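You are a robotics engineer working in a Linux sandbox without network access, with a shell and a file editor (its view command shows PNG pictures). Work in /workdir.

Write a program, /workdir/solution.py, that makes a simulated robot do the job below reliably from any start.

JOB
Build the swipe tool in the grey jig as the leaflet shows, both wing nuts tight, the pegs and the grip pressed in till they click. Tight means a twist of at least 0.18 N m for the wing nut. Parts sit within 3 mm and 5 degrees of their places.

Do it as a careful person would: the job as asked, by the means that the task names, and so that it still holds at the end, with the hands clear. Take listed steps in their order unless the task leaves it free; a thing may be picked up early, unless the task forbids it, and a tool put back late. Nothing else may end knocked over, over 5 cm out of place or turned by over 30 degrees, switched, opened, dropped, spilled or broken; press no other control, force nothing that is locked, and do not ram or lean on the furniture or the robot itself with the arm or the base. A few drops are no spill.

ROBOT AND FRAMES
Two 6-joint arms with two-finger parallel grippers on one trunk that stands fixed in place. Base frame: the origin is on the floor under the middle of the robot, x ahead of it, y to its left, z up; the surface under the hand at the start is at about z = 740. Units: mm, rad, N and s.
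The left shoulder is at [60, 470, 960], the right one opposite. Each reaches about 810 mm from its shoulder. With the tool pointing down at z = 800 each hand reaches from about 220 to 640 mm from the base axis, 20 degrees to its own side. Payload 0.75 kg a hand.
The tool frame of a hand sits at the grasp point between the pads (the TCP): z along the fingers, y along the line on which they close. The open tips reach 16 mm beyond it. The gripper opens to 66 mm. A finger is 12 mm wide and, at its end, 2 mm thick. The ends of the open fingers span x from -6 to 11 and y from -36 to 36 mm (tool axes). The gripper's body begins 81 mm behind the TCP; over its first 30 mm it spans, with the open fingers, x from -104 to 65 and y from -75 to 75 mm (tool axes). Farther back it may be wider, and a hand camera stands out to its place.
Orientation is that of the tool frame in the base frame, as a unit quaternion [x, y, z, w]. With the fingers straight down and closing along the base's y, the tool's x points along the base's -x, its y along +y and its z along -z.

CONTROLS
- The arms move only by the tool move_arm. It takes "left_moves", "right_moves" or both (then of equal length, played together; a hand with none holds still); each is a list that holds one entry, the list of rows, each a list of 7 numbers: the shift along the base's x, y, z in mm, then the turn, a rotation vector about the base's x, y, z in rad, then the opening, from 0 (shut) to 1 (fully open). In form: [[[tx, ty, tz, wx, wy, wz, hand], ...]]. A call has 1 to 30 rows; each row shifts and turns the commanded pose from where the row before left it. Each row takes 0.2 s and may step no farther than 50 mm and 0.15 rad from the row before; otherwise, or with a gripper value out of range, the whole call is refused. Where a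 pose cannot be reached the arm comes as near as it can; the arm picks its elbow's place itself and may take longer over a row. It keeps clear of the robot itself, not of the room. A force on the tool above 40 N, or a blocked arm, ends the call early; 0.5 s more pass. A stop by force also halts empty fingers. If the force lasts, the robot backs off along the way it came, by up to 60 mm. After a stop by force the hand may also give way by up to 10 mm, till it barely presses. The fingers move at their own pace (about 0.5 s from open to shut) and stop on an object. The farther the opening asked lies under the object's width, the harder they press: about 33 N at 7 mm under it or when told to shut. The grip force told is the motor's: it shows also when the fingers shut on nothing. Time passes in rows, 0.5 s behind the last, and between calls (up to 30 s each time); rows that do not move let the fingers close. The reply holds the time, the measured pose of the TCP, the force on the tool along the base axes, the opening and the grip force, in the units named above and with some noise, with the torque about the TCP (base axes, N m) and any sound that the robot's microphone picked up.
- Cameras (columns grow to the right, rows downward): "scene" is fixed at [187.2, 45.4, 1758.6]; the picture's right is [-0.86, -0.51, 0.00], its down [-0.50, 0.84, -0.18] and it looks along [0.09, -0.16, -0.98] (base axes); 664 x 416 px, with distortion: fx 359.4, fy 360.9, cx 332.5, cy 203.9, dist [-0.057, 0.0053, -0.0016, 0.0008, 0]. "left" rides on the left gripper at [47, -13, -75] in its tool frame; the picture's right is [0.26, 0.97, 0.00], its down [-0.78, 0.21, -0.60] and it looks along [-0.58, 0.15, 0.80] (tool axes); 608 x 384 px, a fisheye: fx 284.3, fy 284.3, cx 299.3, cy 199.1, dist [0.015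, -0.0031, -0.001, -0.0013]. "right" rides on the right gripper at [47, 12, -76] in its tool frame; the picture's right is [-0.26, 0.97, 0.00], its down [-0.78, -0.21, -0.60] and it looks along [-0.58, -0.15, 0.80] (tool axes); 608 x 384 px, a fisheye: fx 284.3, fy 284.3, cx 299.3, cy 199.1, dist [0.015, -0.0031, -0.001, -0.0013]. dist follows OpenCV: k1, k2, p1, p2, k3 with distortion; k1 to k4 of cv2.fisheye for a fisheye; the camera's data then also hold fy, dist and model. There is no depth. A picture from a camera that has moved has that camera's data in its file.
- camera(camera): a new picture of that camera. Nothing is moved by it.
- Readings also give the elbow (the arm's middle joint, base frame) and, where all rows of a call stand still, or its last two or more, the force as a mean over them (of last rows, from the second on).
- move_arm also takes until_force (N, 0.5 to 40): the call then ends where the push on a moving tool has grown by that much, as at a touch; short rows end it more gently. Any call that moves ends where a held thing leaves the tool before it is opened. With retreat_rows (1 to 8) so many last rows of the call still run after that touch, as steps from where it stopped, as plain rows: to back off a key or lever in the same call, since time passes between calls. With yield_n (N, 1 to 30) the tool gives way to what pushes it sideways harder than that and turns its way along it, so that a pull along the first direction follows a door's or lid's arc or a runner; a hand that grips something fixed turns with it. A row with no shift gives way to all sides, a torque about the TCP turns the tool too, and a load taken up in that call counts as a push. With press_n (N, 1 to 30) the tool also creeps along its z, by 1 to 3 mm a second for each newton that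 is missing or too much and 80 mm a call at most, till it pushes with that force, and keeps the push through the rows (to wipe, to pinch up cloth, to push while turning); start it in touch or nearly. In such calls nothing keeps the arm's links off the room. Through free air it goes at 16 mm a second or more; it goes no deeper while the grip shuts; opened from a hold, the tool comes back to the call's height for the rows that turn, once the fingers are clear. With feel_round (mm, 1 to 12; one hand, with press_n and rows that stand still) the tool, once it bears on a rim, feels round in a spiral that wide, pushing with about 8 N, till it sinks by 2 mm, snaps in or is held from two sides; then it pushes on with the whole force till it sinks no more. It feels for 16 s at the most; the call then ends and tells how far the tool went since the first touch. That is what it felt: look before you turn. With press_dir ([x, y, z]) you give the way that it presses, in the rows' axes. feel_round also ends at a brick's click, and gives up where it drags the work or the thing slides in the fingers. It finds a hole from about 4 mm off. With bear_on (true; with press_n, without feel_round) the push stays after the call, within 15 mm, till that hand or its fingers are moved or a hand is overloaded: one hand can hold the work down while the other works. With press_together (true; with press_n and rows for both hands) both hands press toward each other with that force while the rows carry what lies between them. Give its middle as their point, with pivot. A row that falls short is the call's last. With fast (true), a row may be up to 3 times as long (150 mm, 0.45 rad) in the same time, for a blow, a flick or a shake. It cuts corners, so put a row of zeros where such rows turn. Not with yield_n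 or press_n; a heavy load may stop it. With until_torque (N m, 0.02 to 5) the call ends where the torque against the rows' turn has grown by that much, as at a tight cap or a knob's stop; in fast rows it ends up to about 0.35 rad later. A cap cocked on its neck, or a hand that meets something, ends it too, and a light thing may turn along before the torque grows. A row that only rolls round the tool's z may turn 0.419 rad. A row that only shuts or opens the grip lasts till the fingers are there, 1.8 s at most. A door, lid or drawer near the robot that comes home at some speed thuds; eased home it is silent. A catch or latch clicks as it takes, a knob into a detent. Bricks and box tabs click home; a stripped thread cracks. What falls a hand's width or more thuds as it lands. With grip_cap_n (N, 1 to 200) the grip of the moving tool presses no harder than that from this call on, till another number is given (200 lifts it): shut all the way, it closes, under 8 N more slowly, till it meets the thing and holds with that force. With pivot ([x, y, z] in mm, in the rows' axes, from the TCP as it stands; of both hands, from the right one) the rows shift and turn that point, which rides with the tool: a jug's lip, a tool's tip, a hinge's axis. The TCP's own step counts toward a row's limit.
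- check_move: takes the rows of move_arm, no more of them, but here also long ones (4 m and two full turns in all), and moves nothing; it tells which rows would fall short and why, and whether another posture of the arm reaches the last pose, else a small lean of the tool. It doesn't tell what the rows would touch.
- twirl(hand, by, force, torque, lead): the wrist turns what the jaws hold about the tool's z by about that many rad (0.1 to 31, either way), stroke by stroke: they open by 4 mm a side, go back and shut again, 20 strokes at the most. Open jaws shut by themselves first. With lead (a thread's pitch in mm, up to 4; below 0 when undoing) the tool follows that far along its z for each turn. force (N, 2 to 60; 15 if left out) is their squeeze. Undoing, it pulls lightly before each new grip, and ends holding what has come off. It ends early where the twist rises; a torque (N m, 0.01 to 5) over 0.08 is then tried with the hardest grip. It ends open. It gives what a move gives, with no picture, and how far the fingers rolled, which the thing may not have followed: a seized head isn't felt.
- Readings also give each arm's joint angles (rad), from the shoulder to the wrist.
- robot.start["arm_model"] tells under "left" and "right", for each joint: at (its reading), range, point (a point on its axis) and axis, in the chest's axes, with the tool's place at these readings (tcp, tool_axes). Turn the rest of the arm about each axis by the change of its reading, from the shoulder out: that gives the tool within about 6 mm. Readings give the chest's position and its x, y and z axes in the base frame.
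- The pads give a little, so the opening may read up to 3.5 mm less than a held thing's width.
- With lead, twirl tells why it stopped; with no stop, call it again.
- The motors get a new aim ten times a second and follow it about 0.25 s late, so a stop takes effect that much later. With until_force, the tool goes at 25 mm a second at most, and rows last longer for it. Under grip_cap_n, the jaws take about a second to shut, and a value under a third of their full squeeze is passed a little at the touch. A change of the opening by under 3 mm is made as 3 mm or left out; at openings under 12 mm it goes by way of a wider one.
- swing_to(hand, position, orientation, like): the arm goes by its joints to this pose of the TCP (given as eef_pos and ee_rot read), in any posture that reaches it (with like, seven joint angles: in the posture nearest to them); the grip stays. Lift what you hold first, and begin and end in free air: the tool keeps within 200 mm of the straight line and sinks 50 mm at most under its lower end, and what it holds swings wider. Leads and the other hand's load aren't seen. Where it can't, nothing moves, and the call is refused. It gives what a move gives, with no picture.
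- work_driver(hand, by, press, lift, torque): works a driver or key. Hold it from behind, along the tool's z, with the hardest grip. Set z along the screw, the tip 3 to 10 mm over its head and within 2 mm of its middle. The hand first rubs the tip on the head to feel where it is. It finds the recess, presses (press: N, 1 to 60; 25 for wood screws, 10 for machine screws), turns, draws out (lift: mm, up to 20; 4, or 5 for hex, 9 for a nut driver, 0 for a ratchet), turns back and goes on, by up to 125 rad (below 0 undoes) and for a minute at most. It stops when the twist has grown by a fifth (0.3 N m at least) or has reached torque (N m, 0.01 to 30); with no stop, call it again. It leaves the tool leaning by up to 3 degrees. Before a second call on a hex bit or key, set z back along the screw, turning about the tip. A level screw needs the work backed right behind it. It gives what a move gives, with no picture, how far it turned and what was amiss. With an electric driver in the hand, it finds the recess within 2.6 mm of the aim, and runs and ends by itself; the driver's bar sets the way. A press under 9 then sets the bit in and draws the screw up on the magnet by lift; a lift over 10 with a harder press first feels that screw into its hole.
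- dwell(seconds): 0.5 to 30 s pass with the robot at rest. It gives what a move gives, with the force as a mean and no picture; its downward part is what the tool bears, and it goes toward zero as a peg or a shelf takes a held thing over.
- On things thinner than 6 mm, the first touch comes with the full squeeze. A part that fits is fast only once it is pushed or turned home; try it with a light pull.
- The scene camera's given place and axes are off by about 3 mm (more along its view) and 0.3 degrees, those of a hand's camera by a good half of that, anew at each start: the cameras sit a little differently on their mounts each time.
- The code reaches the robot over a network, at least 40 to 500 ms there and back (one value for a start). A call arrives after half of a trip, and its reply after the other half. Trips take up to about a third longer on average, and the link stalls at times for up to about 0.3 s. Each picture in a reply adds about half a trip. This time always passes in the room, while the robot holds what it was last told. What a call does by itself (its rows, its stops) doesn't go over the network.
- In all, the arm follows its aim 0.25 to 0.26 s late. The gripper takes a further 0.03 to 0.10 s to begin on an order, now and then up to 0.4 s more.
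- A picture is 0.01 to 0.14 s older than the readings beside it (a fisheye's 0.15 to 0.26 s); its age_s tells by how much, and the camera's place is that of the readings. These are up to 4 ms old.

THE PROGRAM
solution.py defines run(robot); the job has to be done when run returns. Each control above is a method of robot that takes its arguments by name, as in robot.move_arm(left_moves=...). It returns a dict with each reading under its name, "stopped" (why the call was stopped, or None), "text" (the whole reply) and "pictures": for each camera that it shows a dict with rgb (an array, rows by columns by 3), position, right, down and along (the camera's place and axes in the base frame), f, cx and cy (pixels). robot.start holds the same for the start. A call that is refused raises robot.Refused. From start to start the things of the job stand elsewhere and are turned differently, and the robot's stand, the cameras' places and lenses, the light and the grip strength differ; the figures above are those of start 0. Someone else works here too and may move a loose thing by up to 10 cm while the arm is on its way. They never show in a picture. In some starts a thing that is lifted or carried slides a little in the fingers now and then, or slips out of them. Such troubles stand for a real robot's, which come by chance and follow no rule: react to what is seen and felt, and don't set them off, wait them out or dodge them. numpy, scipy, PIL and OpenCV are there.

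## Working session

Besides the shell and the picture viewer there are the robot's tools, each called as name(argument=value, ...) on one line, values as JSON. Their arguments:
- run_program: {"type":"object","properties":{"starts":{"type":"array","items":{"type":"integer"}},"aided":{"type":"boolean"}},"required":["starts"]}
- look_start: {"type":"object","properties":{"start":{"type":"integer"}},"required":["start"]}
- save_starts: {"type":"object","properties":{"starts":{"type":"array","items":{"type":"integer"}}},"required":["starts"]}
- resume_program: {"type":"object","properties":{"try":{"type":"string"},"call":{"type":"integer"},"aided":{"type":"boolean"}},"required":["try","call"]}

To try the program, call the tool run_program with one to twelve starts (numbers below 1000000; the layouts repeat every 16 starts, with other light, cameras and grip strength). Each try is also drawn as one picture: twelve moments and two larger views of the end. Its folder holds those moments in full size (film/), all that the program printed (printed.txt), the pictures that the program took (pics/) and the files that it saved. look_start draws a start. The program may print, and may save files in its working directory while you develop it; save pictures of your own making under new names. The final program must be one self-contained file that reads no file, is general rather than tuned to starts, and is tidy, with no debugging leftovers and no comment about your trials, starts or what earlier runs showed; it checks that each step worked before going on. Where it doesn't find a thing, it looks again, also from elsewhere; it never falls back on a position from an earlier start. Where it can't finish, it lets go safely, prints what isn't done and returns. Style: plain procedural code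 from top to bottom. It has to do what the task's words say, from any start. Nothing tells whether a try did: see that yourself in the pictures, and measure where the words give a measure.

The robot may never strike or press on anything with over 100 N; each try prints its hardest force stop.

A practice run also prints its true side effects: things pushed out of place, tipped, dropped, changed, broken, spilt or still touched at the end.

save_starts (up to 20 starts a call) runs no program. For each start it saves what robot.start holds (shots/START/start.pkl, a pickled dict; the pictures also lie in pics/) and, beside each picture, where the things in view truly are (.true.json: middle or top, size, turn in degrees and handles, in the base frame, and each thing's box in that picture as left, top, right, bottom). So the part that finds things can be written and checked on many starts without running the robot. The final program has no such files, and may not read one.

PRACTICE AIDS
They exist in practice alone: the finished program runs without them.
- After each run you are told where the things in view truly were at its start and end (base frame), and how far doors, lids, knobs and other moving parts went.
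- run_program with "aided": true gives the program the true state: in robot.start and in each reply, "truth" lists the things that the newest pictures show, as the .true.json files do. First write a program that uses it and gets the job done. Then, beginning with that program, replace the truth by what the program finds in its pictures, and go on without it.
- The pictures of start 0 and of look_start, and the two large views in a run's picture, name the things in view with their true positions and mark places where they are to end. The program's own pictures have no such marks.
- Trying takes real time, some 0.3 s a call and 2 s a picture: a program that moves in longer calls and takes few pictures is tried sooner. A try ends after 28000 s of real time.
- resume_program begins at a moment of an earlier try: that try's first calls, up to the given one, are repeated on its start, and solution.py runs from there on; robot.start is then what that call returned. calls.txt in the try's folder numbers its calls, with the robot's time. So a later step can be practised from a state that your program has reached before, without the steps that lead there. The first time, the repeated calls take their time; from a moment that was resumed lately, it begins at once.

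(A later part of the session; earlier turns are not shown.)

```bash
cd /workdir/dev; wc -l src/*.py exp/*.py *.py; cat src/00_head.py src/10_math.py src/20_arm.py
```

```text
   26 src/00_head.py
   75 src/10_math.py
  210 src/20_arm.py
  162 src/30_cam.py
   27 src/35_shapes.py
   37 src/36_parts.py
   29 src/37_hand.py
  106 src/40_calib.py
   66 src/45_find.py
   83 src/50_move.py
   21 src/60_grasp.py
  139 exp/common.py
   33 exp/e10.py
   22 exp/e11.py
   23 exp/e12.py
   28 exp/e13.py
   57 exp/e5.py
   17 exp/e7.py
   28 exp/e8.py
   32 exp/e9.py
   49 base0.py
   20 build.py
   30 cam.py
   48 dbg.py
   67 edge0.py
   26 kin.py
    4 lib.py
   13 mont.py
   16 show.py
    7 sub.py
   22 t1.py
   32 t2.py
   13 t3.py
 1568 total
"""Builds the swipe tool in its jig: sheet, rubber strip, clamp bar, wing nuts, pegs, grip.

The jig serves as a calibration target: every hand-camera picture of it refines the arms' joint
offsets, so that all poses here are true poses in the base frame (mm, rad). Parts are located by
fitting their edges to the pictures.
"""
import cv2
import numpy as np
from scipy.spatial import ConvexHull
from scipy.spatial.transform import Rotation

X, Y, Z = np.eye(3)
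DOWN = np.diag([-1.0, 1.0, -1.0])
TABLE = 740.0


class Record:
    def __init__(self, **fields):
        vars(self).update(fields)


class Failed(Exception):
    """A step did not work."""


world = Record()
# ---------------------------------------------------------------- poses

def rot(vector):
    return cv2.Rodrigues(np.asarray(vector, float))[0]


def turn(axis, degrees):
    return rot(np.asarray(axis, float) * np.radians(degrees))


def pose(rotation=np.eye(3), position=(0, 0, 0)):
    T = np.eye(4)
    T[:3, :3], T[:3, 3] = rotation, position
    return T


def shift(x, y, z):
    return pose(position=(x, y, z))


def raised(T, height):
    return shift(0, 0, height) @ T


def spin(axis, degrees):
    return pose(turn(axis, degrees))


def inv(T):
    return pose(T[:3, :3].T, -T[:3, :3].T @ T[:3, 3])


def apply(T, points):
    return np.asarray(points, float) @ T[:3, :3].T + T[:3, 3]


def unit(v):
    return v / (np.linalg.norm(v, axis=-1, keepdims=True) + 1e-12)


def gap(A, B):
    """Shift and rotation vector that lead from pose B to pose A."""
    return np.r_[A[:3, 3] - B[:3, 3], Rotation.from_matrix(A[:3, :3] @ B[:3, :3].T).as_rotvec()]


def small(twist):
    return pose(rot(twist[3:]), twist[:3])


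def blend(A, B, share):
    d = gap(B, A) * share
    return pose(rot(d[3:]) @ A[:3, :3], A[:3, 3] + d[:3])


def adjoint(T):
    """Carries a twist from the frame T to the frame that T is given in."""
    R = T[:3, :3]
    return np.block([[R, np.cross(T[:3, 3], R.T).T], [np.zeros((3, 3)), R]])


def facing(heading, lean=0.0, roll=0.0):
    """Tool pointing down, its tip leaning towards the heading (camera side low), all in degrees."""
    return turn(Z, heading) @ turn(Y, -lean) @ turn(X, roll) @ DOWN


def bearing(v):
    return np.degrees(np.arctan2(v[1], v[0]))


def angle(a, b):
    return np.degrees(np.arccos(np.clip(unit(a) @ unit(b), -1, 1)))


def wrap(degrees, period=360):
    return (degrees + period / 2) % period - period / 2
# ---------------------------------------------------------------- arms

JOINT_AXES = (2, 1, 1, 2, 1, 2)
JOINT_LOW = np.array([-2.8, -1.3, 0.42, -2.7, 0.22, -2.9])
JOINT_HIGH = np.array([2.8, 1.3, 2.6, 2.7, 2.05, 2.9])
JOINT_NOISE = np.array([1.8, 1.8, 3, 6, 4, 7]) * 1e-3
BACK_OFF = np.array([4, 8, 6, 10, 8, 10]) * 1e-3
BIAS_LIMIT = np.array([8, 8, 10, 0.04, 0.04, 0.04])
JOINT_STIFFNESS = np.array([290, 290, 260, 140, 140, 140]) * 1e3
FULL_OPEN = 66.0
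FINGERTIP, PAD = np.array([3.5, 0, 14.5]), np.array([3.5, 0, 11.5])


def chain(arm, angles):
    """Nominal tool pose, and the twist of each joint, for the given joint angles."""
    R, point, twists = np.eye(3), arm.shoulder, np.zeros((6, 6))
    for i, length in enumerate((0, arm.upper, arm.fore, 0, 0, arm.hand)):
        a = R[:, JOINT_AXES[i]]
        twists[:, i] = (point[1] * a[2] - point[2] * a[1], point[2] * a[0] - point[0] * a[2],
                        point[0] * a[1] - point[1] * a[0], *a)
        R = rot(a * angles[i]) @ R
        point = point + length * R[:, 2]
    return pose(R, point), twists


def nominal_pose(arm, angles):
    return chain(arm, angles)[0]


def nominal_angles(arm, T):
    """Elbow-up joint angles for one nominal tool pose or a stack of them."""
    d = T[..., :3, 3] - arm.hand * T[..., :3, 2] - arm.shoulder
    a0, out = np.arctan2(d[..., 1], d[..., 0]), np.hypot(d[..., 0], d[..., 1])
    cosine = (out ** 2 + d[..., 2] ** 2 - arm.upper ** 2 - arm.fore ** 2) / (2 * arm.upper * arm.fore)
    a2 = np.arccos(np.clip(cosine, -1, 1))
    a1 = np.arctan2(out, d[..., 2]) - np.arctan2(arm.fore * np.sin(a2), arm.upper + arm.fore * np.cos(a2))
    c0, s0, c, s = np.cos(a0), np.sin(a0), np.cos(a1 + a2), np.sin(a1 + a2)
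    back = np.stack([c0 * c, s0 * c, -s, -s0, c0, 0 * c, c0 * s, s0 * s, c], -1)
    M = back.reshape(a0.shape + (3, 3)) @ T[..., :3, :3]
    return np.stack([a0, a1, a2, np.arctan2(M[..., 1, 2], M[..., 0, 2]),
                     np.arccos(np.clip(M[..., 2, 2], -1, 1)), np.arctan2(M[..., 2, 1], -M[..., 2, 0])], -1)


def footing(arm):
    """How the whole arm truly stands, against its nominal place."""
    return shift(*arm.shoulder) @ small(world.state[arm.states[18:]]) @ shift(*-arm.shoulder)


def tool_at(arm, angles):
    return footing(arm) @ nominal_pose(arm, angles)


def angles_for(arm, T):
    return nominal_angles(arm, inv(footing(arm)) @ T)


def slack(angles):
    """Distance of joint angles from the nearest limit; negative where a pose is out of reach."""
    return np.minimum(angles - JOINT_LOW, JOINT_HIGH - angles).min(-1)


def read_pose(name, reply):
    return pose(Rotation.from_quat(reply[name + "_ee_rot"]).as_matrix(), reply[name + "_eef_pos"])


def make_arm(name, index, start):
    model = start["arm_model"][name]
    chest = pose(np.array(start["chest axes"]).T, start["chest position"])
    shoulder, elbow, wrist, tcp = apply(chest, model["point"] + [model["tcp"]])[[1, 3, 5, 7]]
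    arm = Record(name=name, shoulder=shoulder, upper=np.linalg.norm(elbow - shoulder),
                 fore=np.linalg.norm(wrist - elbow), hand=np.linalg.norm(tcp - wrist),
                 side=np.sign(shoulder[1]), states=24 * index + np.arange(24), held=None)
    reading = pose(Rotation.from_matrix(chest[:3, :3] @ np.transpose(model["tool_axes"])).as_matrix(), tcp)
    arm.mount = inv(reading) @ camera_pose(start["pictures"][name])
    arm.reading = arm.aim = arm.last_look = nominal_angles(arm, reading)
    arm.width = arm.opening = FULL_OPEN
    arm.way, arm.bias = np.zeros(6), np.zeros(6)
    arm.droop = np.array([0, -0.018, 0, 0, 0, 0])
    arm.play = np.array([2.7, 11, 8.3, 2.5, 4.5, 2]) * 1e-3
    arm.doubt = np.tile(np.diag([0.005, 0.0012]) ** 2, (6, 1, 1))
    arm.command = nominal_pose(arm, arm.reading + arm.droop)
    return arm


def offsets(arm, reading):
    """True minus read joint angles; the local part fades away from where it was last seen."""
    state = world.state[arm.states]
    return state[:6] + state[12:18] * np.exp(-np.linalg.norm(reading - arm.last_look) / LOCAL_RANGE)


def true_angles(arm):
    return arm.reading + offsets(arm, arm.reading)


def tool(arm):
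    return tool_at(arm, true_angles(arm))


def note(reply):
    for arm in world.arms:
        arm.reading = nominal_angles(arm, read_pose(arm.name, reply))
        arm.width = reply[arm.name + "_width"]
    world.reply = reply


def send(arm, commands, **options):
    """Plays commanded poses, one to a row, at the arm's present opening."""
    rows = []
    for T in commands:
        step = gap(T, arm.command)
        parts = int(np.ceil(max(np.linalg.norm(step[:3]) / 48, np.linalg.norm(step[3:]) / 0.14, 1)))
        step = np.r_[(step[:3] / parts).round(1), (step[3:] / parts).round(4)]
        rows += [[*map(float, step), float(np.clip(arm.opening / FULL_OPEN, 0, 1))]] * parts
        arm.command = pose(rot(parts * step[3:]) @ arm.command[:3, :3], arm.command[:3, 3] + parts * step[:3])
    heard = ""
    for first in range(0, len(rows), 30):
        reply = world.robot.move_arm(**{arm.name + "_moves": [rows[first:first + 30]]}, **options)
        note(reply)
        heard += reply["text"]
        trace(arm, rows[first:first + 30], reply)  # DBG
        if reply["stopped"]:
            arm.aim, arm.way = arm.reading, np.zeros(6)
            arm.command = nominal_pose(arm, arm.reading + arm.droop)
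            arm.doubt[:, 0, 0] += 0.01 ** 2
            break
    return Record(stopped=reply["stopped"], text=heard)


def learn_play(arm, before):
    """Each joint trails its command by droop + way * play; both are tracked from the readings."""
    lag, travel = arm.aim + arm.droop + arm.way * arm.play - arm.reading, arm.reading - before
    arm.doubt += np.linalg.norm(travel) * np.diag([0.003, 0.0003]) ** 2
    for j in np.flatnonzero((travel * arm.way > 0.015) & (abs(arm.aim - arm.reading) < 0.04)):
        h = np.array([1, arm.way[j]])
        miss = lag[j] - h @ (arm.droop[j], arm.play[j])
        gain = arm.doubt[j] @ h / (h @ arm.doubt[j] @ h + JOINT_NOISE[j] ** 2)
        arm.droop[j] += gain[0] * miss
        arm.play[j] = np.clip(arm.play[j] + gain[1] * miss, 0.001, 0.03)
        arm.doubt[j] -= np.outer(gain, h @ arm.doubt[j])


def drive(arm, path, learn=True, **options):
    """Follows true joint angles, leading each joint by its play in the way that it turns."""
    before, commands = arm.reading, []
    arm.aim, arm.way = arm.reading, np.zeros(6)
    for angles in path:
        step = angles - offsets(arm, angles - world.state[arm.states[:6]]) - arm.aim
        step[abs(step) < 3e-4] = 0
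        arm.aim, arm.way = arm.aim + step, np.where(step == 0, arm.way, np.sign(step))
        commands.append(nominal_pose(arm, arm.aim + arm.droop + arm.way * arm.play))
    result = send(arm, commands + commands[-1:], **options)
    if learn and not result.stopped:
        learn_play(arm, before)
    return result


def line(arm, A, B, step=25.0):
    """Joint angles along the straight way between two tool poses."""
    d = gap(B, A)
    rows = int(np.ceil(max(np.linalg.norm(d[:3]), 250 * np.linalg.norm(d[3:]), 1e-3) / step))
    return angles_for(arm, np.array([blend(A, B, (k + 1) / rows) for k in range(rows)]))


def sweep(a, b):
    """Joint angles along the straight way between two postures."""
    rows = int(np.ceil(max((abs(b - a) * [600, 600, 500, 250, 300, 250]).max(), 1) / 28))
    return a + np.outer(np.arange(1, rows + 1) / rows, b - a)


def jacobian(arm, point):
    """Shift of a point and turn of the tool per joint angle."""
    twists = adjoint(footing(arm)) @ chain(arm, true_angles(arm))[1]
    return np.vstack([twists[:3] + np.cross(twists[3:].T, point).T, twists[3:]])


def land(arm, T, point=PAD, tolerance=0.5, tries=5):
    """Comes down to T along one short way, so that the joints' play repeats and can be aimed off."""
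    back = angles_for(arm, raised(T, 7)) - angles_for(arm, T)
    back = np.where(back < 0, -1, 1) * np.maximum(abs(back), BACK_OFF)
    target = T @ shift(*point)
    for _ in range(tries):
        aim = pose(rot(arm.bias[3:]) @ T[:3, :3], target[:3, 3] + arm.bias[:3]) @ shift(*-point)
        drive(arm, angles_for(arm, aim) + np.outer((1, 0.5, 0), back), learn=False)
        miss = gap(target, tool(arm) @ shift(*point))
        arm.bias = np.clip(arm.bias + 0.75 * miss, -BIAS_LIMIT, BIAS_LIMIT)
        error = np.linalg.norm(miss * (1, 1, 0.5, 15, 15, 25))
        if error < tolerance:
            break
    return error


def sink(arm, depth, step=2.0):
    """Lowers the command straight down from a landing; returns how far the tool followed."""
    before, rows = tool(arm), int(np.ceil(abs(depth) / step))
    send(arm, [raised(arm.command, -depth * (k + 1) / rows) for k in range(rows)] + [raised(arm.command, -depth)])
    return before[2, 3] - tool(arm)[2, 3]


def move(arm, T, step=25.0, **options):
    """Moves the tool straight to T."""
    path = line(arm, tool(arm), T, step)
    if slack(path).min() < -0.1:
        raise Failed(f"the {arm.name} arm cannot reach that far")
    return drive(arm, path, **options)


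def set_fingers(arm, opening, force=200, rows=3):
    arm.opening = opening
    send(arm, [arm.command] * rows, grip_cap_n=force)
    return arm.width
```

```bash
cd /workdir/dev; cat src/30_cam.py src/35_shapes.py src/36_parts.py src/37_hand.py
```

```text
# ---------------------------------------------------------------- cameras and edge fitting

def camera_pose(picture):
    U, _, V = np.linalg.svd(np.c_[picture["right"], picture["down"], picture["along"]])
    return pose(U @ V, picture["position"])


def project(view, points):
    """Pixels of points given in the frame of a fisheye camera."""
    r = np.hypot(points[..., 0], points[..., 1]) + 1e-9
    t = np.arctan2(r, points[..., 2])
    scale = t * np.polyval(view.lens, np.minimum(t, 1.5) ** 2) / r
    return view.centre + view.focal * scale[..., None] * points[..., :2]


def pixels(view, points):
    return project(view, apply(inv(view.pose), points))


def in_frame(view, uv, border=4):
    size = np.array(view.rgb.shape[1::-1])
    inside = ((uv > border) & (uv < size - 1 - border)).all(-1)
    return inside & (np.linalg.norm(uv - view.centre, axis=-1) < 1.02 * view.focal[0])


def sample(image, uv):
    uv = uv.astype(np.float32)
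    return cv2.remap(image, uv[..., 0], uv[..., 1], cv2.INTER_CUBIC, borderMode=cv2.BORDER_REPLICATE)


def edge(a, b, out, faces=(Z, Z), sharp=True, step=3.0, radius=0.0, key=(0, 0, 0)):
    """Samples of a straight edge: place, tangent, outward side, both face normals, sharpness, rounding,
    and the colour in which the inner side outshines the outer (zero if unknown)."""
    a, b = np.array(a, float), np.array(b, float)
    count = max(1, round(np.linalg.norm(b - a) / step))
    points = a + np.outer((np.arange(count) + 0.5) / count, b - a)
    return np.c_[points, np.tile(np.r_[unit(b - a), out, faces[0], faces[1], sharp, radius, key], (count, 1))]


def circle(centre, radius, count=24):
    a = (np.arange(count) + 0.5) * 2 * np.pi / count
    return np.add(centre, radius * np.c_[np.cos(a), np.sin(a), 0 * a])


def hole(centre, radius, key=(0, 0, 0)):
    rim = circle(centre, radius * 1.02, 16)
    return np.vstack([edge(a, b, unit(centre - (a + b) / 2), key=key) for a, b in zip(rim, np.roll(rim, 1, 0))])


def box(x, y, z):
    return np.array([(a, b, c) for a in x for b in y for c in z], float)


def post(x, y, radius, low, high):
    return np.vstack([circle((x, y, low), radius), circle((x, y, high), radius)])


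def hull_edges(points, step=1.5, crease=180, radius=0.0, key=(0, 0, 0)):
    """Edge samples of a convex solid; those bent by more than crease degrees show from the front too."""
    hull, found = ConvexHull(points), []
    for i, corners in enumerate(hull.simplices):
        for k, j in enumerate(hull.neighbors[i]):
            faces = hull.equations[i, :3], hull.equations[j, :3]
            bend = angle(*faces)
            if i < j and bend > 1:
                a, b = points[np.delete(corners, k)]
                found.append(edge(a, b, unit(faces[0] + faces[1]), faces, bend > crease, step, radius, key))
    return np.vstack(found)


def make_shape(solids, edges=None):
    """A rigid shape made of convex solids."""
    planes = [np.unique(ConvexHull(points).equations.round(5), axis=0) for points in solids]
    boxes = [((points.max(0) + points.min(0)) / 2, np.ptp(points, axis=0) / 2) for points in solids]
    return Record(solids=solids, planes=planes, boxes=boxes, edges=edges)


def hidden(points, eye, shape, T, margin):
    """Which points the shape at pose T, grown by the margin, hides from the eye."""
    back = inv(T)
    points, eye = apply(back, points), apply(back, eye)
    result = np.zeros(len(points), bool)
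    for planes in shape.planes:
        height = points @ planes[:, :3].T + planes[:, 3] - margin
        rate = (eye - points) @ planes[:, :3].T
        crossing = -height / np.where(rate == 0, 1e-9, rate)
        enter = np.where(rate < 0, crossing, 0).max(1).clip(0)
        result |= enter < np.where(rate >= 0, crossing, 1).min(1).clip(None, 1)
    return result


def visible_edges(view, shape, T):
    eye, E = view.pose[:3, 3], shape.edges
    sight = apply(inv(T), eye) - E[:, :3]
    first, second = (sight * E[:, 9:12]).sum(1) > 0, (sight * E[:, 12:15]).sum(1) > 0
    E = E[(first != second) | (first & (E[:, 15] > 0))]
    points = apply(T, E[:, :3])
    shown = in_frame(view, pixels(view, points)) & ~hidden(points, eye, shape, T, -0.05)
    for other, place, margin in view.covers:
        if other is not shape:
            shown[shown] = ~hidden(points[shown], eye, other, place, margin)
    return E[shown]


def edge_geometry(view, T, E):
    """Pixel, outward image normal and derivative by the shape's own twist for each edge sample."""
    relative = inv(view.pose) @ T
    points = apply(relative, E[:, :3])
    uv = project(view, points)
    D = np.stack([(project(view, points + 0.01 * axis) - uv) / 0.01 for axis in relative[:3, :3].T], -1)
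    tangent = unit(np.einsum("nij,nj->ni", D, E[:, 3:6]))
    normal = np.c_[-tangent[:, 1], tangent[:, 0]]
    slope = np.einsum("ni,nij->nj", normal, D)
    side = np.where((slope * E[:, 6:9]).sum(1) < 0, -1, 1)[:, None]
    uv = uv + normal * side * E[:, 16:17] * np.linalg.norm(slope, axis=1, keepdims=True)
    return uv, normal * side, np.c_[slope, np.cross(E[:, :3], slope)] * side


def find_edges(view, key, uv, normal, spread):
    """Offset and strength of the likeliest image edge along each normal."""
    steps = np.arange(-np.ceil(3 * spread) - 2, np.ceil(3 * spread) + 2.1, 0.5)
    along = normal[:, None, ::-1] * (-0.8, 0.8)
    probe = uv[:, None] + steps[:, None] * normal[:, None]
    colours = sum(sample(view.rgb, probe + k * along) for k in (-1, 0, 1)) / 3
    light = colours ** 2 / (2 * colours.mean((1, 2), keepdims=True) + 20)
    fall, steps = light[:, :-2] - light[:, 2:], steps[1:-1]
    fall = np.where(key.any(1)[:, None], np.einsum("nsc,nc->ns", fall, key), np.sqrt((fall ** 2).mean(2)))
    peaks = np.zeros_like(fall)
    peaks[:, 1:-1] = fall[:, 1:-1] * ((fall[:, 1:-1] >= fall[:, :-2]) & (fall[:, 1:-1] > fall[:, 2:]))
    merit = np.sqrt(peaks.clip(0)) * np.exp(-0.5 * (steps / (1.7 * spread)) ** 2)
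    best, each = merit.argmax(1).clip(1, len(steps) - 2), np.arange(len(uv))
    a, b, c = fall[each, best - 1], fall[each, best], fall[each, best + 1]
    offset = steps[best] + 0.5 * np.clip(0.5 * (a - c) / np.minimum(a - 2 * b + c, -1e-6), -1, 1)
    return offset, np.where(merit.max(1) > 0, b, 0)


def fit(views, shape, guess, covariance, faint=10.0):
    """Fits the shape's edges to the views, held to the guess by its covariance (own-frame twist)."""
    T, stiffness, spread = guess, np.linalg.inv(covariance), None
    result = Record(pose=guess, information=np.zeros((6, 6)), count=0, share=0.0)
    for _ in range(10):
        seen = [(view, visible_edges(view, shape, T)) for view in views]
        seen = [(view, *edge_geometry(view, T, E), E[:, 17:]) for view, E in seen if len(E) > 3]
        if not seen:
            break
        J = np.vstack([item[3] for item in seen])
        if spread is None:
            spread = np.clip(np.sqrt(((J @ covariance) * J).sum(1).mean()), 1.0, 9.0)
        offset, strength = np.hstack([find_edges(view, key, uv, n, spread) for view, uv, n, _, key in seen])
        drift, step = gap(inv(guess) @ T, np.eye(4)), np.zeros(6)
        for _ in range(5):
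            miss = offset - J @ step
            weight = np.clip(strength / faint, 0, 1) ** 2 / (1 + (miss / (0.8 * spread)) ** 2) ** 2
            weighted = J.T * weight / (1.2 * spread) ** 2
            step = np.linalg.solve(weighted @ J + stiffness, weighted @ offset - stiffness @ drift)
        T = T @ small(step)
        good = (abs(offset - J @ step) < 0.9) & (strength > 0.4 * faint)
        result = Record(pose=T, information=weighted @ J, count=good.sum(), share=good.mean())
        if spread <= 0.6:
            break
        spread = max(0.6, 0.68 * spread)
    return result
# ---------------------------------------------------------------- shapes

STUD, PEG_HOLE, GRIP_HOLES = 36.0, 82.0, (-58.0, -122.0)


def paddle_shape():
    edges = [edge((15, -91, 0), (15, 91, 0), X), edge((-150, -8, 0), (-150, 8, 0), -X)]
    for s in (-1, 1):
        edges += [edge((-15, 16 * s, 0), (-15, 91 * s, 0), -X), edge((-11, 95 * s, 0), (11, 95 * s, 0), s * Y),
                  edge((-143, 14 * s, 0), (-17, 14 * s, 0), s * Y), hole((0, PEG_HOLE * s, -0.85), 3.35)]
    edges += [hole((x, 0, -0.85), 3.35) for x in GRIP_HOLES]
    solids = [box((-15, 15), (-95, 95), (-8, -1)), box((-150, -15), (-14, 14), (-8, -1))]
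    edges = np.vstack(edges)
    edges[:, 17] = 1
    return make_shape(solids + [post(0, STUD * s, 3.5, 0, 25) for s in (-1, 1)], edges)


def jig_shape():
    solids = [box((-168.25, 33.25), (-110.3, 110.3), (-20, -10.9))]
    edges = hull_edges(solids[0], 5, radius=1.75, key=(-0.4, -0.4, -0.2))
    for s in (-1, 1):
        solids += [box((-27, -15), (60 * s, 90 * s), (-8, 0)), box((-14, 14), (95 * s, 105 * s), (-8, 0)),
                   box((-145, -125), (14 * s, 24 * s), (-8, 0))]
    return make_shape(solids, edges[edges[:, 2] > -11])


PADDLE, JIG = paddle_shape(), jig_shape()
def rounded(x, y, z, corner):
    """Points of a slab with rounded upright corners."""
    centres = box((x[0] + corner, x[1] - corner), (y[0] + corner, y[1] - corner), z)
    return np.vstack([circle(centre, corner * 1.01, 16) for centre in centres])


def strip_shape(x, thickness, key, crease=180):
    """Origin: on the underside, midway between the holes; the length runs along y."""
    edges = [hull_edges(rounded(x, (-65, 65), (0, thickness), 3), 2.5, crease, key=key)]
    edges += [hole((0, STUD * s, thickness), 3.45) for s in (-1, 1)]
    return make_shape([box((x[0] + 0.9, x[1] - 0.9), (-64.1, 64.1), (0, thickness))], np.vstack(edges))


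def nut_shape():
    """Origin: middle of the underside; the wings stand along y."""
    boss = np.vstack([circle((0, 0, 0), 7), circle((0, 0, 9), 6.25)])
    profile = ((5.5, 3), (13, 6.5), (16, 13), (15, 18), (10.3, 18), (5.5, 8))
    solids = [boss] + [np.array([(x, y * s, z) for y, z in profile for x in (-1.4, 1.4)]) for s in (-1, 1)]
    return make_shape(solids, np.vstack([hull_edges(points, crease=70) for points in solids]))


def peg_shape():
    """Origin: where the pin leaves the body; the pin points down."""
    solids = [post(0, 0, 7, 0, 24), post(0, 0, 3, -8, 0)]
    return make_shape(solids, np.vstack([hull_edges(points, crease=70) for points in solids]))


def grip_shape():
    """Origin: middle of the underside; the length runs along x."""
    solids = [box((-45, 45), (-10, 10), (3, 12)), post(-32, 0, 3, -7, 0), post(32, 0, 3, -7, 0)]
    return make_shape(solids, hull_edges(solids[0], 2.5, radius=3, key=(-1.5, 0.75, 0.75)))


SHEET = strip_shape((-12, 44), 2, (1, -1.2, 0.2))
RUBBER = strip_shape((-10, 10), 3, (-1, 0, 0))
BAR = strip_shape((-11, 11), 6, (0, 0, 0), 70)
NUT, PEG, GRIP = nut_shape(), peg_shape(), grip_shape()
FINGER_SECTIONS = np.array([(-58, -28, 30, 6, 29), (-43, -28, 30, 5, 29), (-35, -22, 22, 4.5, 26),
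                            (-20, -16, 18, 3.3, 20.5), (0, -7, 13, 1.8, 10), (14.6, -1.5, 8.5, 0.6, 2)])


def finger_section(z, across=2):
    """Points round one finger at the depth z; y counts outwards from the opening."""
    x0, x1, y0, y1 = [np.interp(z, FINGER_SECTIONS[:, 0], column) for column in FINGER_SECTIONS.T[1:]]
    return box(np.linspace(x0, x1, across), (y0, y1), (z,))


FINGER = make_shape([np.vstack([finger_section(z) for z in depths]) for depths in ((14.6, 0, -20, -35), (-35, -43, -58))])
FINGER_POINTS = np.vstack([finger_section(z, 3) for z in (14.6, 11, 7, 3, -2, -8, -14, -20, -28, -36, -45, -58)])
BODY_POINTS = np.vstack([box((-22, 22), np.linspace(-75, 75, 7), (-75, -110)), box((40, 63), (-26, 0, 26), (-72, -105)),
                         box((-104, -80, -55), (-27, 27), (-100, -140)), circle((0, 0, -150), 45, 8),
                         circle((0, 0, -200), 50, 8), circle((0, 0, -245), 40, 8)])


def finger_poses(T, width):
    return [T @ np.diag([1.0, s, 1, 1]) @ shift(0, width / 2, 0) for s in (1, -1)]


def finger_covers(view):
    return [(FINGER, T, 1.2) for T in finger_poses(view.tool, view.width)]


def covers(view):
    """Everything known that can hide something in a view."""
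    parts = [(part.shape, where(part), 1) for part in world.parts if part.pose is not None]
    return finger_covers(view) + [(PADDLE, paddle_pose(), 1)] + parts
```

```bash
cd /workdir/dev; cat src/40_calib.py src/45_find.py src/50_move.py src/60_grasp.py
```

```text
# ---------------------------------------------------------------- calibration on the jig

LOCAL_RANGE = 1.0
LOCAL_SPREAD = np.array([0.3, 0.4, 0.5, 0.8, 0.8, 0.8]) * 1e-3
JIG_STATES, PADDLE_STATES = np.arange(48, 52), np.arange(52, 55)


def start_calibration():
    """State: per arm joint offsets, camera mount, local offsets and footing; the jig; the paddle."""
    arm = np.r_[0.03, 0.03, 0.04, 0.06, 0.06, 0.06, [1.5] * 3, [0.004] * 3, LOCAL_SPREAD, 4, 4, 3,
                0.007, 0.007, 0.001]
    world.state = np.zeros(55)
    world.covariance = np.diag(np.r_[arm, arm, 100, 100, 0.1, 1.0, 0.3, 0.3, 0.003] ** 2)


def jig_pose():
    x, y, z, yaw = world.state[JIG_STATES]
    return pose(rot(yaw * Z), (x, y, z))


def paddle_pose():
    x, y, yaw = world.state[PADDLE_STATES]
    return jig_pose() @ pose(rot(yaw * Z), (x, y, 0))


def lens_in_hand(arm):
    return arm.mount @ small(world.state[arm.states[6:12]])


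def aim_view(view):
    """Sets the view's true pose from the calibration; returns its twist per state."""
    arm = view.arm
    nominal, twists = chain(arm, view.reading + offsets(arm, view.reading))
    view.tool, twists = footing(arm) @ nominal, adjoint(footing(arm)) @ twists
    view.pose = view.tool @ lens_in_hand(arm)
    view.covers = covers(view)
    derivative = np.zeros((6, 55))
    derivative[:, arm.states] = np.c_[twists, adjoint(view.pose), twists, adjoint(shift(*arm.shoulder))]
    return derivative


def sighting(view, shape):
    """Expected pose of the jig or paddle, and its own-frame twist per state as the camera sees it."""
    derivative = -aim_view(view)
    T = jig_pose() if shape is JIG else paddle_pose()
    derivative[:, JIG_STATES] = adjoint(pose(position=jig_pose()[:3, 3]))[:, [0, 1, 2, 5]]
    if shape is PADDLE:
        derivative[:, PADDLE_STATES] = adjoint(T)[:, [0, 1, 5]]
    return T, adjoint(inv(T)) @ derivative


def absorb(view, shape, found):
    """Iterated Kalman update from a fit of the jig or paddle; far-off fits are dropped."""
    seen, before, P = inv(view.pose) @ found.pose, world.state.copy(), world.covariance
    noise = np.linalg.inv(found.information + 1e-6 * np.eye(6)) + np.diag([0.1] * 3 + [5e-4] * 3) ** 2
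    for _ in range(3):
        T, H = sighting(view, shape)
        miss = gap(inv(T) @ view.pose @ seen, np.eye(4)) + H @ (world.state - before)
        surprise = np.linalg.inv(H @ P @ H.T + noise)
        world.state = before + P @ H.T @ surprise @ miss
    accepted = miss @ surprise @ miss < 40
    view.log.append((int(found.count), round(float(found.share), 2), round(float(miss @ surprise @ miss), 1)))  # DBG
    if accepted:
        P = P - P @ H.T @ surprise @ H @ P
        world.covariance = (P + P.T) / 2
    else:
        world.state = before
    aim_view(view)
    return accepted


def calibrate(view):
    """Lets the paddle and jig in a view refine the calibration; tells whether they were seen."""
    arm, P = view.arm, world.covariance
    local = arm.states[12:18]
    fade = np.exp(-(np.linalg.norm(view.reading - arm.last_look) + 0.01) / LOCAL_RANGE)
    world.state[local] *= fade
    P[local] *= fade
    P[:, local] *= fade
    P[local, local] += (1 - fade ** 2) * LOCAL_SPREAD ** 2
    P[PADDLE_STATES, PADDLE_STATES] += np.array([0.03, 0.03, 3e-4]) ** 2
    arm.last_look, used = view.reading, False
    for shape in (PADDLE, JIG):
        T, H = sighting(view, shape)
        found = fit([view], shape, T, H @ world.covariance @ H.T + np.diag([0.5] * 3 + [0.003] * 3) ** 2, 20)
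        if found.count > 25 and found.share > 0.5:
            used |= absorb(view, shape, found)
    return used


def make_view(arm, picture):
    view = Record(arm=arm, rgb=picture["rgb"].astype(np.float32), width=arm.width,
                  focal=np.array([picture["f"], picture["fy"]]), centre=np.array([picture["cx"], picture["cy"]]),
                  lens=np.r_[picture["dist"][::-1], 1],
                  reading=nominal_angles(arm, camera_pose(picture) @ inv(arm.mount)))
    view.log = []  # DBG
    aim_view(view)
    return view


def look(arm):
    view = make_view(arm, world.robot.camera(camera=arm.name)["pictures"][arm.name])
    arm.reading = view.reading
    view.calibrated = world.jig_found and calibrate(view)
    keep(view)  # DBG
    return view
# ---------------------------------------------------------------- finding the jig

def plan_view(view, height, low, high, scale):
    """The view as seen from above on a level plane: colours, and where they are valid."""
    x, y = np.meshgrid(np.arange(low[0], high[0], scale), np.arange(low[1], high[1], scale))
    points = np.stack([x, y, 0 * x + height], -1)
    uv = pixels(view, points)
    free = sample(free_pixels(view).astype(np.float32), uv) > 0.5
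    return sample(view.rgb, uv), in_frame(view, uv) & free


def free_pixels(view):
    """Mask of the pixels that the hand's own fingers leave free."""
    mask = np.ones(view.rgb.shape[:2], np.uint8)
    for shape, T, _ in finger_covers(view):
        for solid in shape.solids:
            dense = np.vstack([solid + (np.roll(solid, k, 0) - solid) * s
                               for k in range(1, len(solid)) for s in (0, 0.25, 0.5)])
            cv2.fillConvexPoly(mask, cv2.convexHull(pixels(view, apply(T, dense)).round().astype(np.int32)), 0)
    return cv2.erode(mask, np.ones((7, 7), np.uint8)) > 0


def balanced(colours, valid):
    """Colours relative to the white of the table top."""
    level = colours[valid].sum(1)
    return colours / np.median(colours[valid][level > np.percentile(level, 70)], 0)


def stencil(solids, yaw, half, scale):
    image = np.zeros((2 * half + 1,) * 2, np.float32)
    for solid in solids:
        corners = (solid @ turn(Z, yaw).T)[:, :2] / scale + half
        cv2.fillConvexPoly(image, cv2.convexHull(corners.round().astype(np.int32)), 1)
    return image


def spot_jig(view):
    """Looks for the wooden T on its grey plate anywhere in a view, and calibrates on it."""
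    low, scale = np.array([150, -500]), 4
    colours, valid = plan_view(view, TABLE + 18, low, (850, 500), scale)
    if valid.sum() < 500:
        return False
    r, g, b = np.moveaxis(balanced(colours, valid), -1, 0)
    warmth = (r - b) / (r + b + 0.05)
    wood = np.clip((warmth - 0.1) / 0.1, 0, 1) * valid
    grey = np.clip((0.8 - g) / 0.1, 0, 1) * np.clip((g - 0.2) / 0.1, 0, 1) * (valid - wood)
    guesses = []
    for yaw in range(0, 360, 6):
        paddle, plate = stencil(PADDLE.solids[:2], yaw, 52, scale), stencil(JIG.solids[:1], yaw, 52, scale)
        plate = (plate - paddle).clip(0)
        merit = cv2.filter2D((wood - grey).astype(np.float32), -1, paddle / paddle.sum() - plate / plate.sum(),
                             borderType=cv2.BORDER_CONSTANT)
        guesses.append((merit.max(), yaw, *(low + scale * np.array(cv2.minMaxLoc(merit)[3]))))
    view.covers = finger_covers(view)
    fits = [fit([view], PADDLE, pose(turn(Z, yaw), (x, y, TABLE + 20)), np.diag([12] * 3 + [0.08] * 3) ** 2, 20)
            for _, yaw, x, y in sorted(guesses)[-3:]]
    fits = [fit([view], PADDLE, found.pose, np.diag([2] * 3 + [0.02] * 3) ** 2, 20) for found in fits]
    found = max(fits, key=lambda found: found.count * found.share)
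    view.log.append((sorted(guesses)[-1], found.count, found.share))  # DBG
    if found.count < 90 or found.share < 0.75:
        return False
    if not world.jig_found:
        world.state[JIG_STATES] = *found.pose[:2, 3], TABLE + 20, np.radians(bearing(found.pose[:, 0]))
    used = absorb(view, PADDLE, found)
    world.jig_found |= used
    return used
# ---------------------------------------------------------------- getting about without collisions

TABLE_TOP = make_shape([box((-2000, 2000), (-2000, 2000), (TABLE - 500, TABLE))])


def where(part):
    return tool(part.holder) @ part.in_hand if part.holder else part.pose


def obstacles(ignore=()):
    things = [(TABLE_TOP, np.eye(4))] + world.furniture
    if world.jig_found:
        things += [(JIG, jig_pose()), (PADDLE, paddle_pose())]
    return things + [(part.shape, part.pose) for part in world.parts
                     if part.pose is not None and not part.holder and part not in ignore]


def distance(points, things):
    """Distance of each point from the nearest box of the things, up to 40 mm."""
    flat = points.reshape(-1, 3).astype(np.float32)
    result = np.full(len(flat), 40.0)
    for shape, T in things:
        for centre, half in shape.boxes:
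            near = np.flatnonzero(((flat - apply(T, centre)) ** 2).sum(1) < (np.linalg.norm(half) + 40) ** 2)
            beyond = abs(apply(inv(T), flat[near]) - centre) - half
            result[near] = np.minimum(result[near], np.linalg.norm(beyond.clip(0), axis=1) + beyond.max(1).clip(None, 0))
    return result.reshape(points.shape[:-1])


def clearance(tools, opening, things, load=np.zeros((0, 3))):
    """Room to spare round the hand, and the points of its load, at each of the tool poses."""
    hand = np.vstack([apply(T, FINGER_POINTS) for T in finger_poses(np.eye(4), opening)] + [BODY_POINTS])
    points = np.vstack([hand, load])
    need = np.r_[0.05 * (FINGERTIP[2] - hand[:, 2]), np.zeros(len(load))]
    return (distance(points @ tools[:, :3, :3].swapaxes(1, 2) + tools[:, None, :3, 3], things) - need).min(1)


def ease(arm, tools, opening, things):
    """How comfortably the arm takes each tool pose; below zero it cannot."""
    result = 60 * slack(angles_for(arm, tools))
    reached = result > 0
    if reached.any():
        result[reached] = np.minimum(result[reached], clearance(tools[reached], opening, things))
    return result


def load_points(arm):
    return apply(arm.held.in_hand, arm.held.shape.edges[::4, :3]) if arm.held else np.zeros((0, 3))


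def travel(arm, T):
    """Swings the arm to the tool pose T, raised and drawn in on the way as far as is needed."""
    start, goal, things, best = true_angles(arm), angles_for(arm, T), obstacles(), (-np.inf, None)
    for lift, pull in ((0, 0), (0.06, 0), (0.14, 0), (0.14, 0.3), (0.28, 0), (0.28, 0.4), (0.4, 0.8), (0.1, 0.8)):
        detour = np.array([0, -lift - 0.6 * pull, pull, 0, 0, 0])
        stops = [start, start + detour, goal + detour, goal] if lift else [start, goal]
        path = np.vstack([sweep(a, b) for a, b in zip(stops, stops[1:])])
        room = clearance(np.array([tool_at(arm, a) for a in [start, *path]]), arm.width, things, load_points(arm))
        spare = room.min() - min(14, room[0] - 0.5, room[-1] - 0.5)
        if len(room) > 8:
            spare = min(spare, room[3:-3].min() - 14)
        if spare > best[0]:
            best = spare, path
        if spare >= 0:
            break
    arm.bias = np.zeros(6)
    result = drive(arm, best[1])
    if result.stopped:
        raise Failed(f"the {arm.name} arm was stopped on its way")


def gaze(arm, point, R, distance):
    """Tool pose of orientation R whose camera has the point in the free part of its picture."""
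    lens = lens_in_hand(arm)
    return pose(R, point - R @ apply(lens, distance * unit(np.array([0, -0.3, 1]))))


def park(arm):
    travel(arm, pose(facing(0), (330, arm.side * 450, 980)))


def outward(arm, point):
    return bearing(point - arm.shoulder)
# ---------------------------------------------------------------- grasping

def grasp_at(point, heading, lean, depth=3.0, side=0.0):
    """Tool pose, in a part's frame, that has the point between the pads, so deep behind their tips."""
    R = facing(heading, lean)
    return pose(R, point - R @ (FINGERTIP + (side, 0, -depth)))


def reaching(point, heading, lean, below):
    """Such a grasp whose lowest corner reaches so far below the point."""
    return grasp_at(point, heading, lean, (below - 5 * abs(np.sin(np.radians(lean)))) / np.cos(np.radians(lean)))


def see_in_hand(arm, spread=(2, 2, 2, 0.06, 0.06, 0.06)):
    """Fits the held part in the hand's own picture."""
    part, view = arm.held, look(arm)
    found = fit([view], part.shape, view.tool @ part.in_hand, np.diag(spread) ** 2)
    print('   in hand', found.count, round(found.share, 2), gap(inv(part.in_hand) @ inv(view.tool) @ found.pose, np.eye(4)) * [1, 1, 1, 57, 57, 57], view.log)  # DBG
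    part.in_hand = inv(view.tool) @ found.pose
    VIEWS[-1]['fits'] = [(part.name, found.pose)]  # DBG
    return found
```

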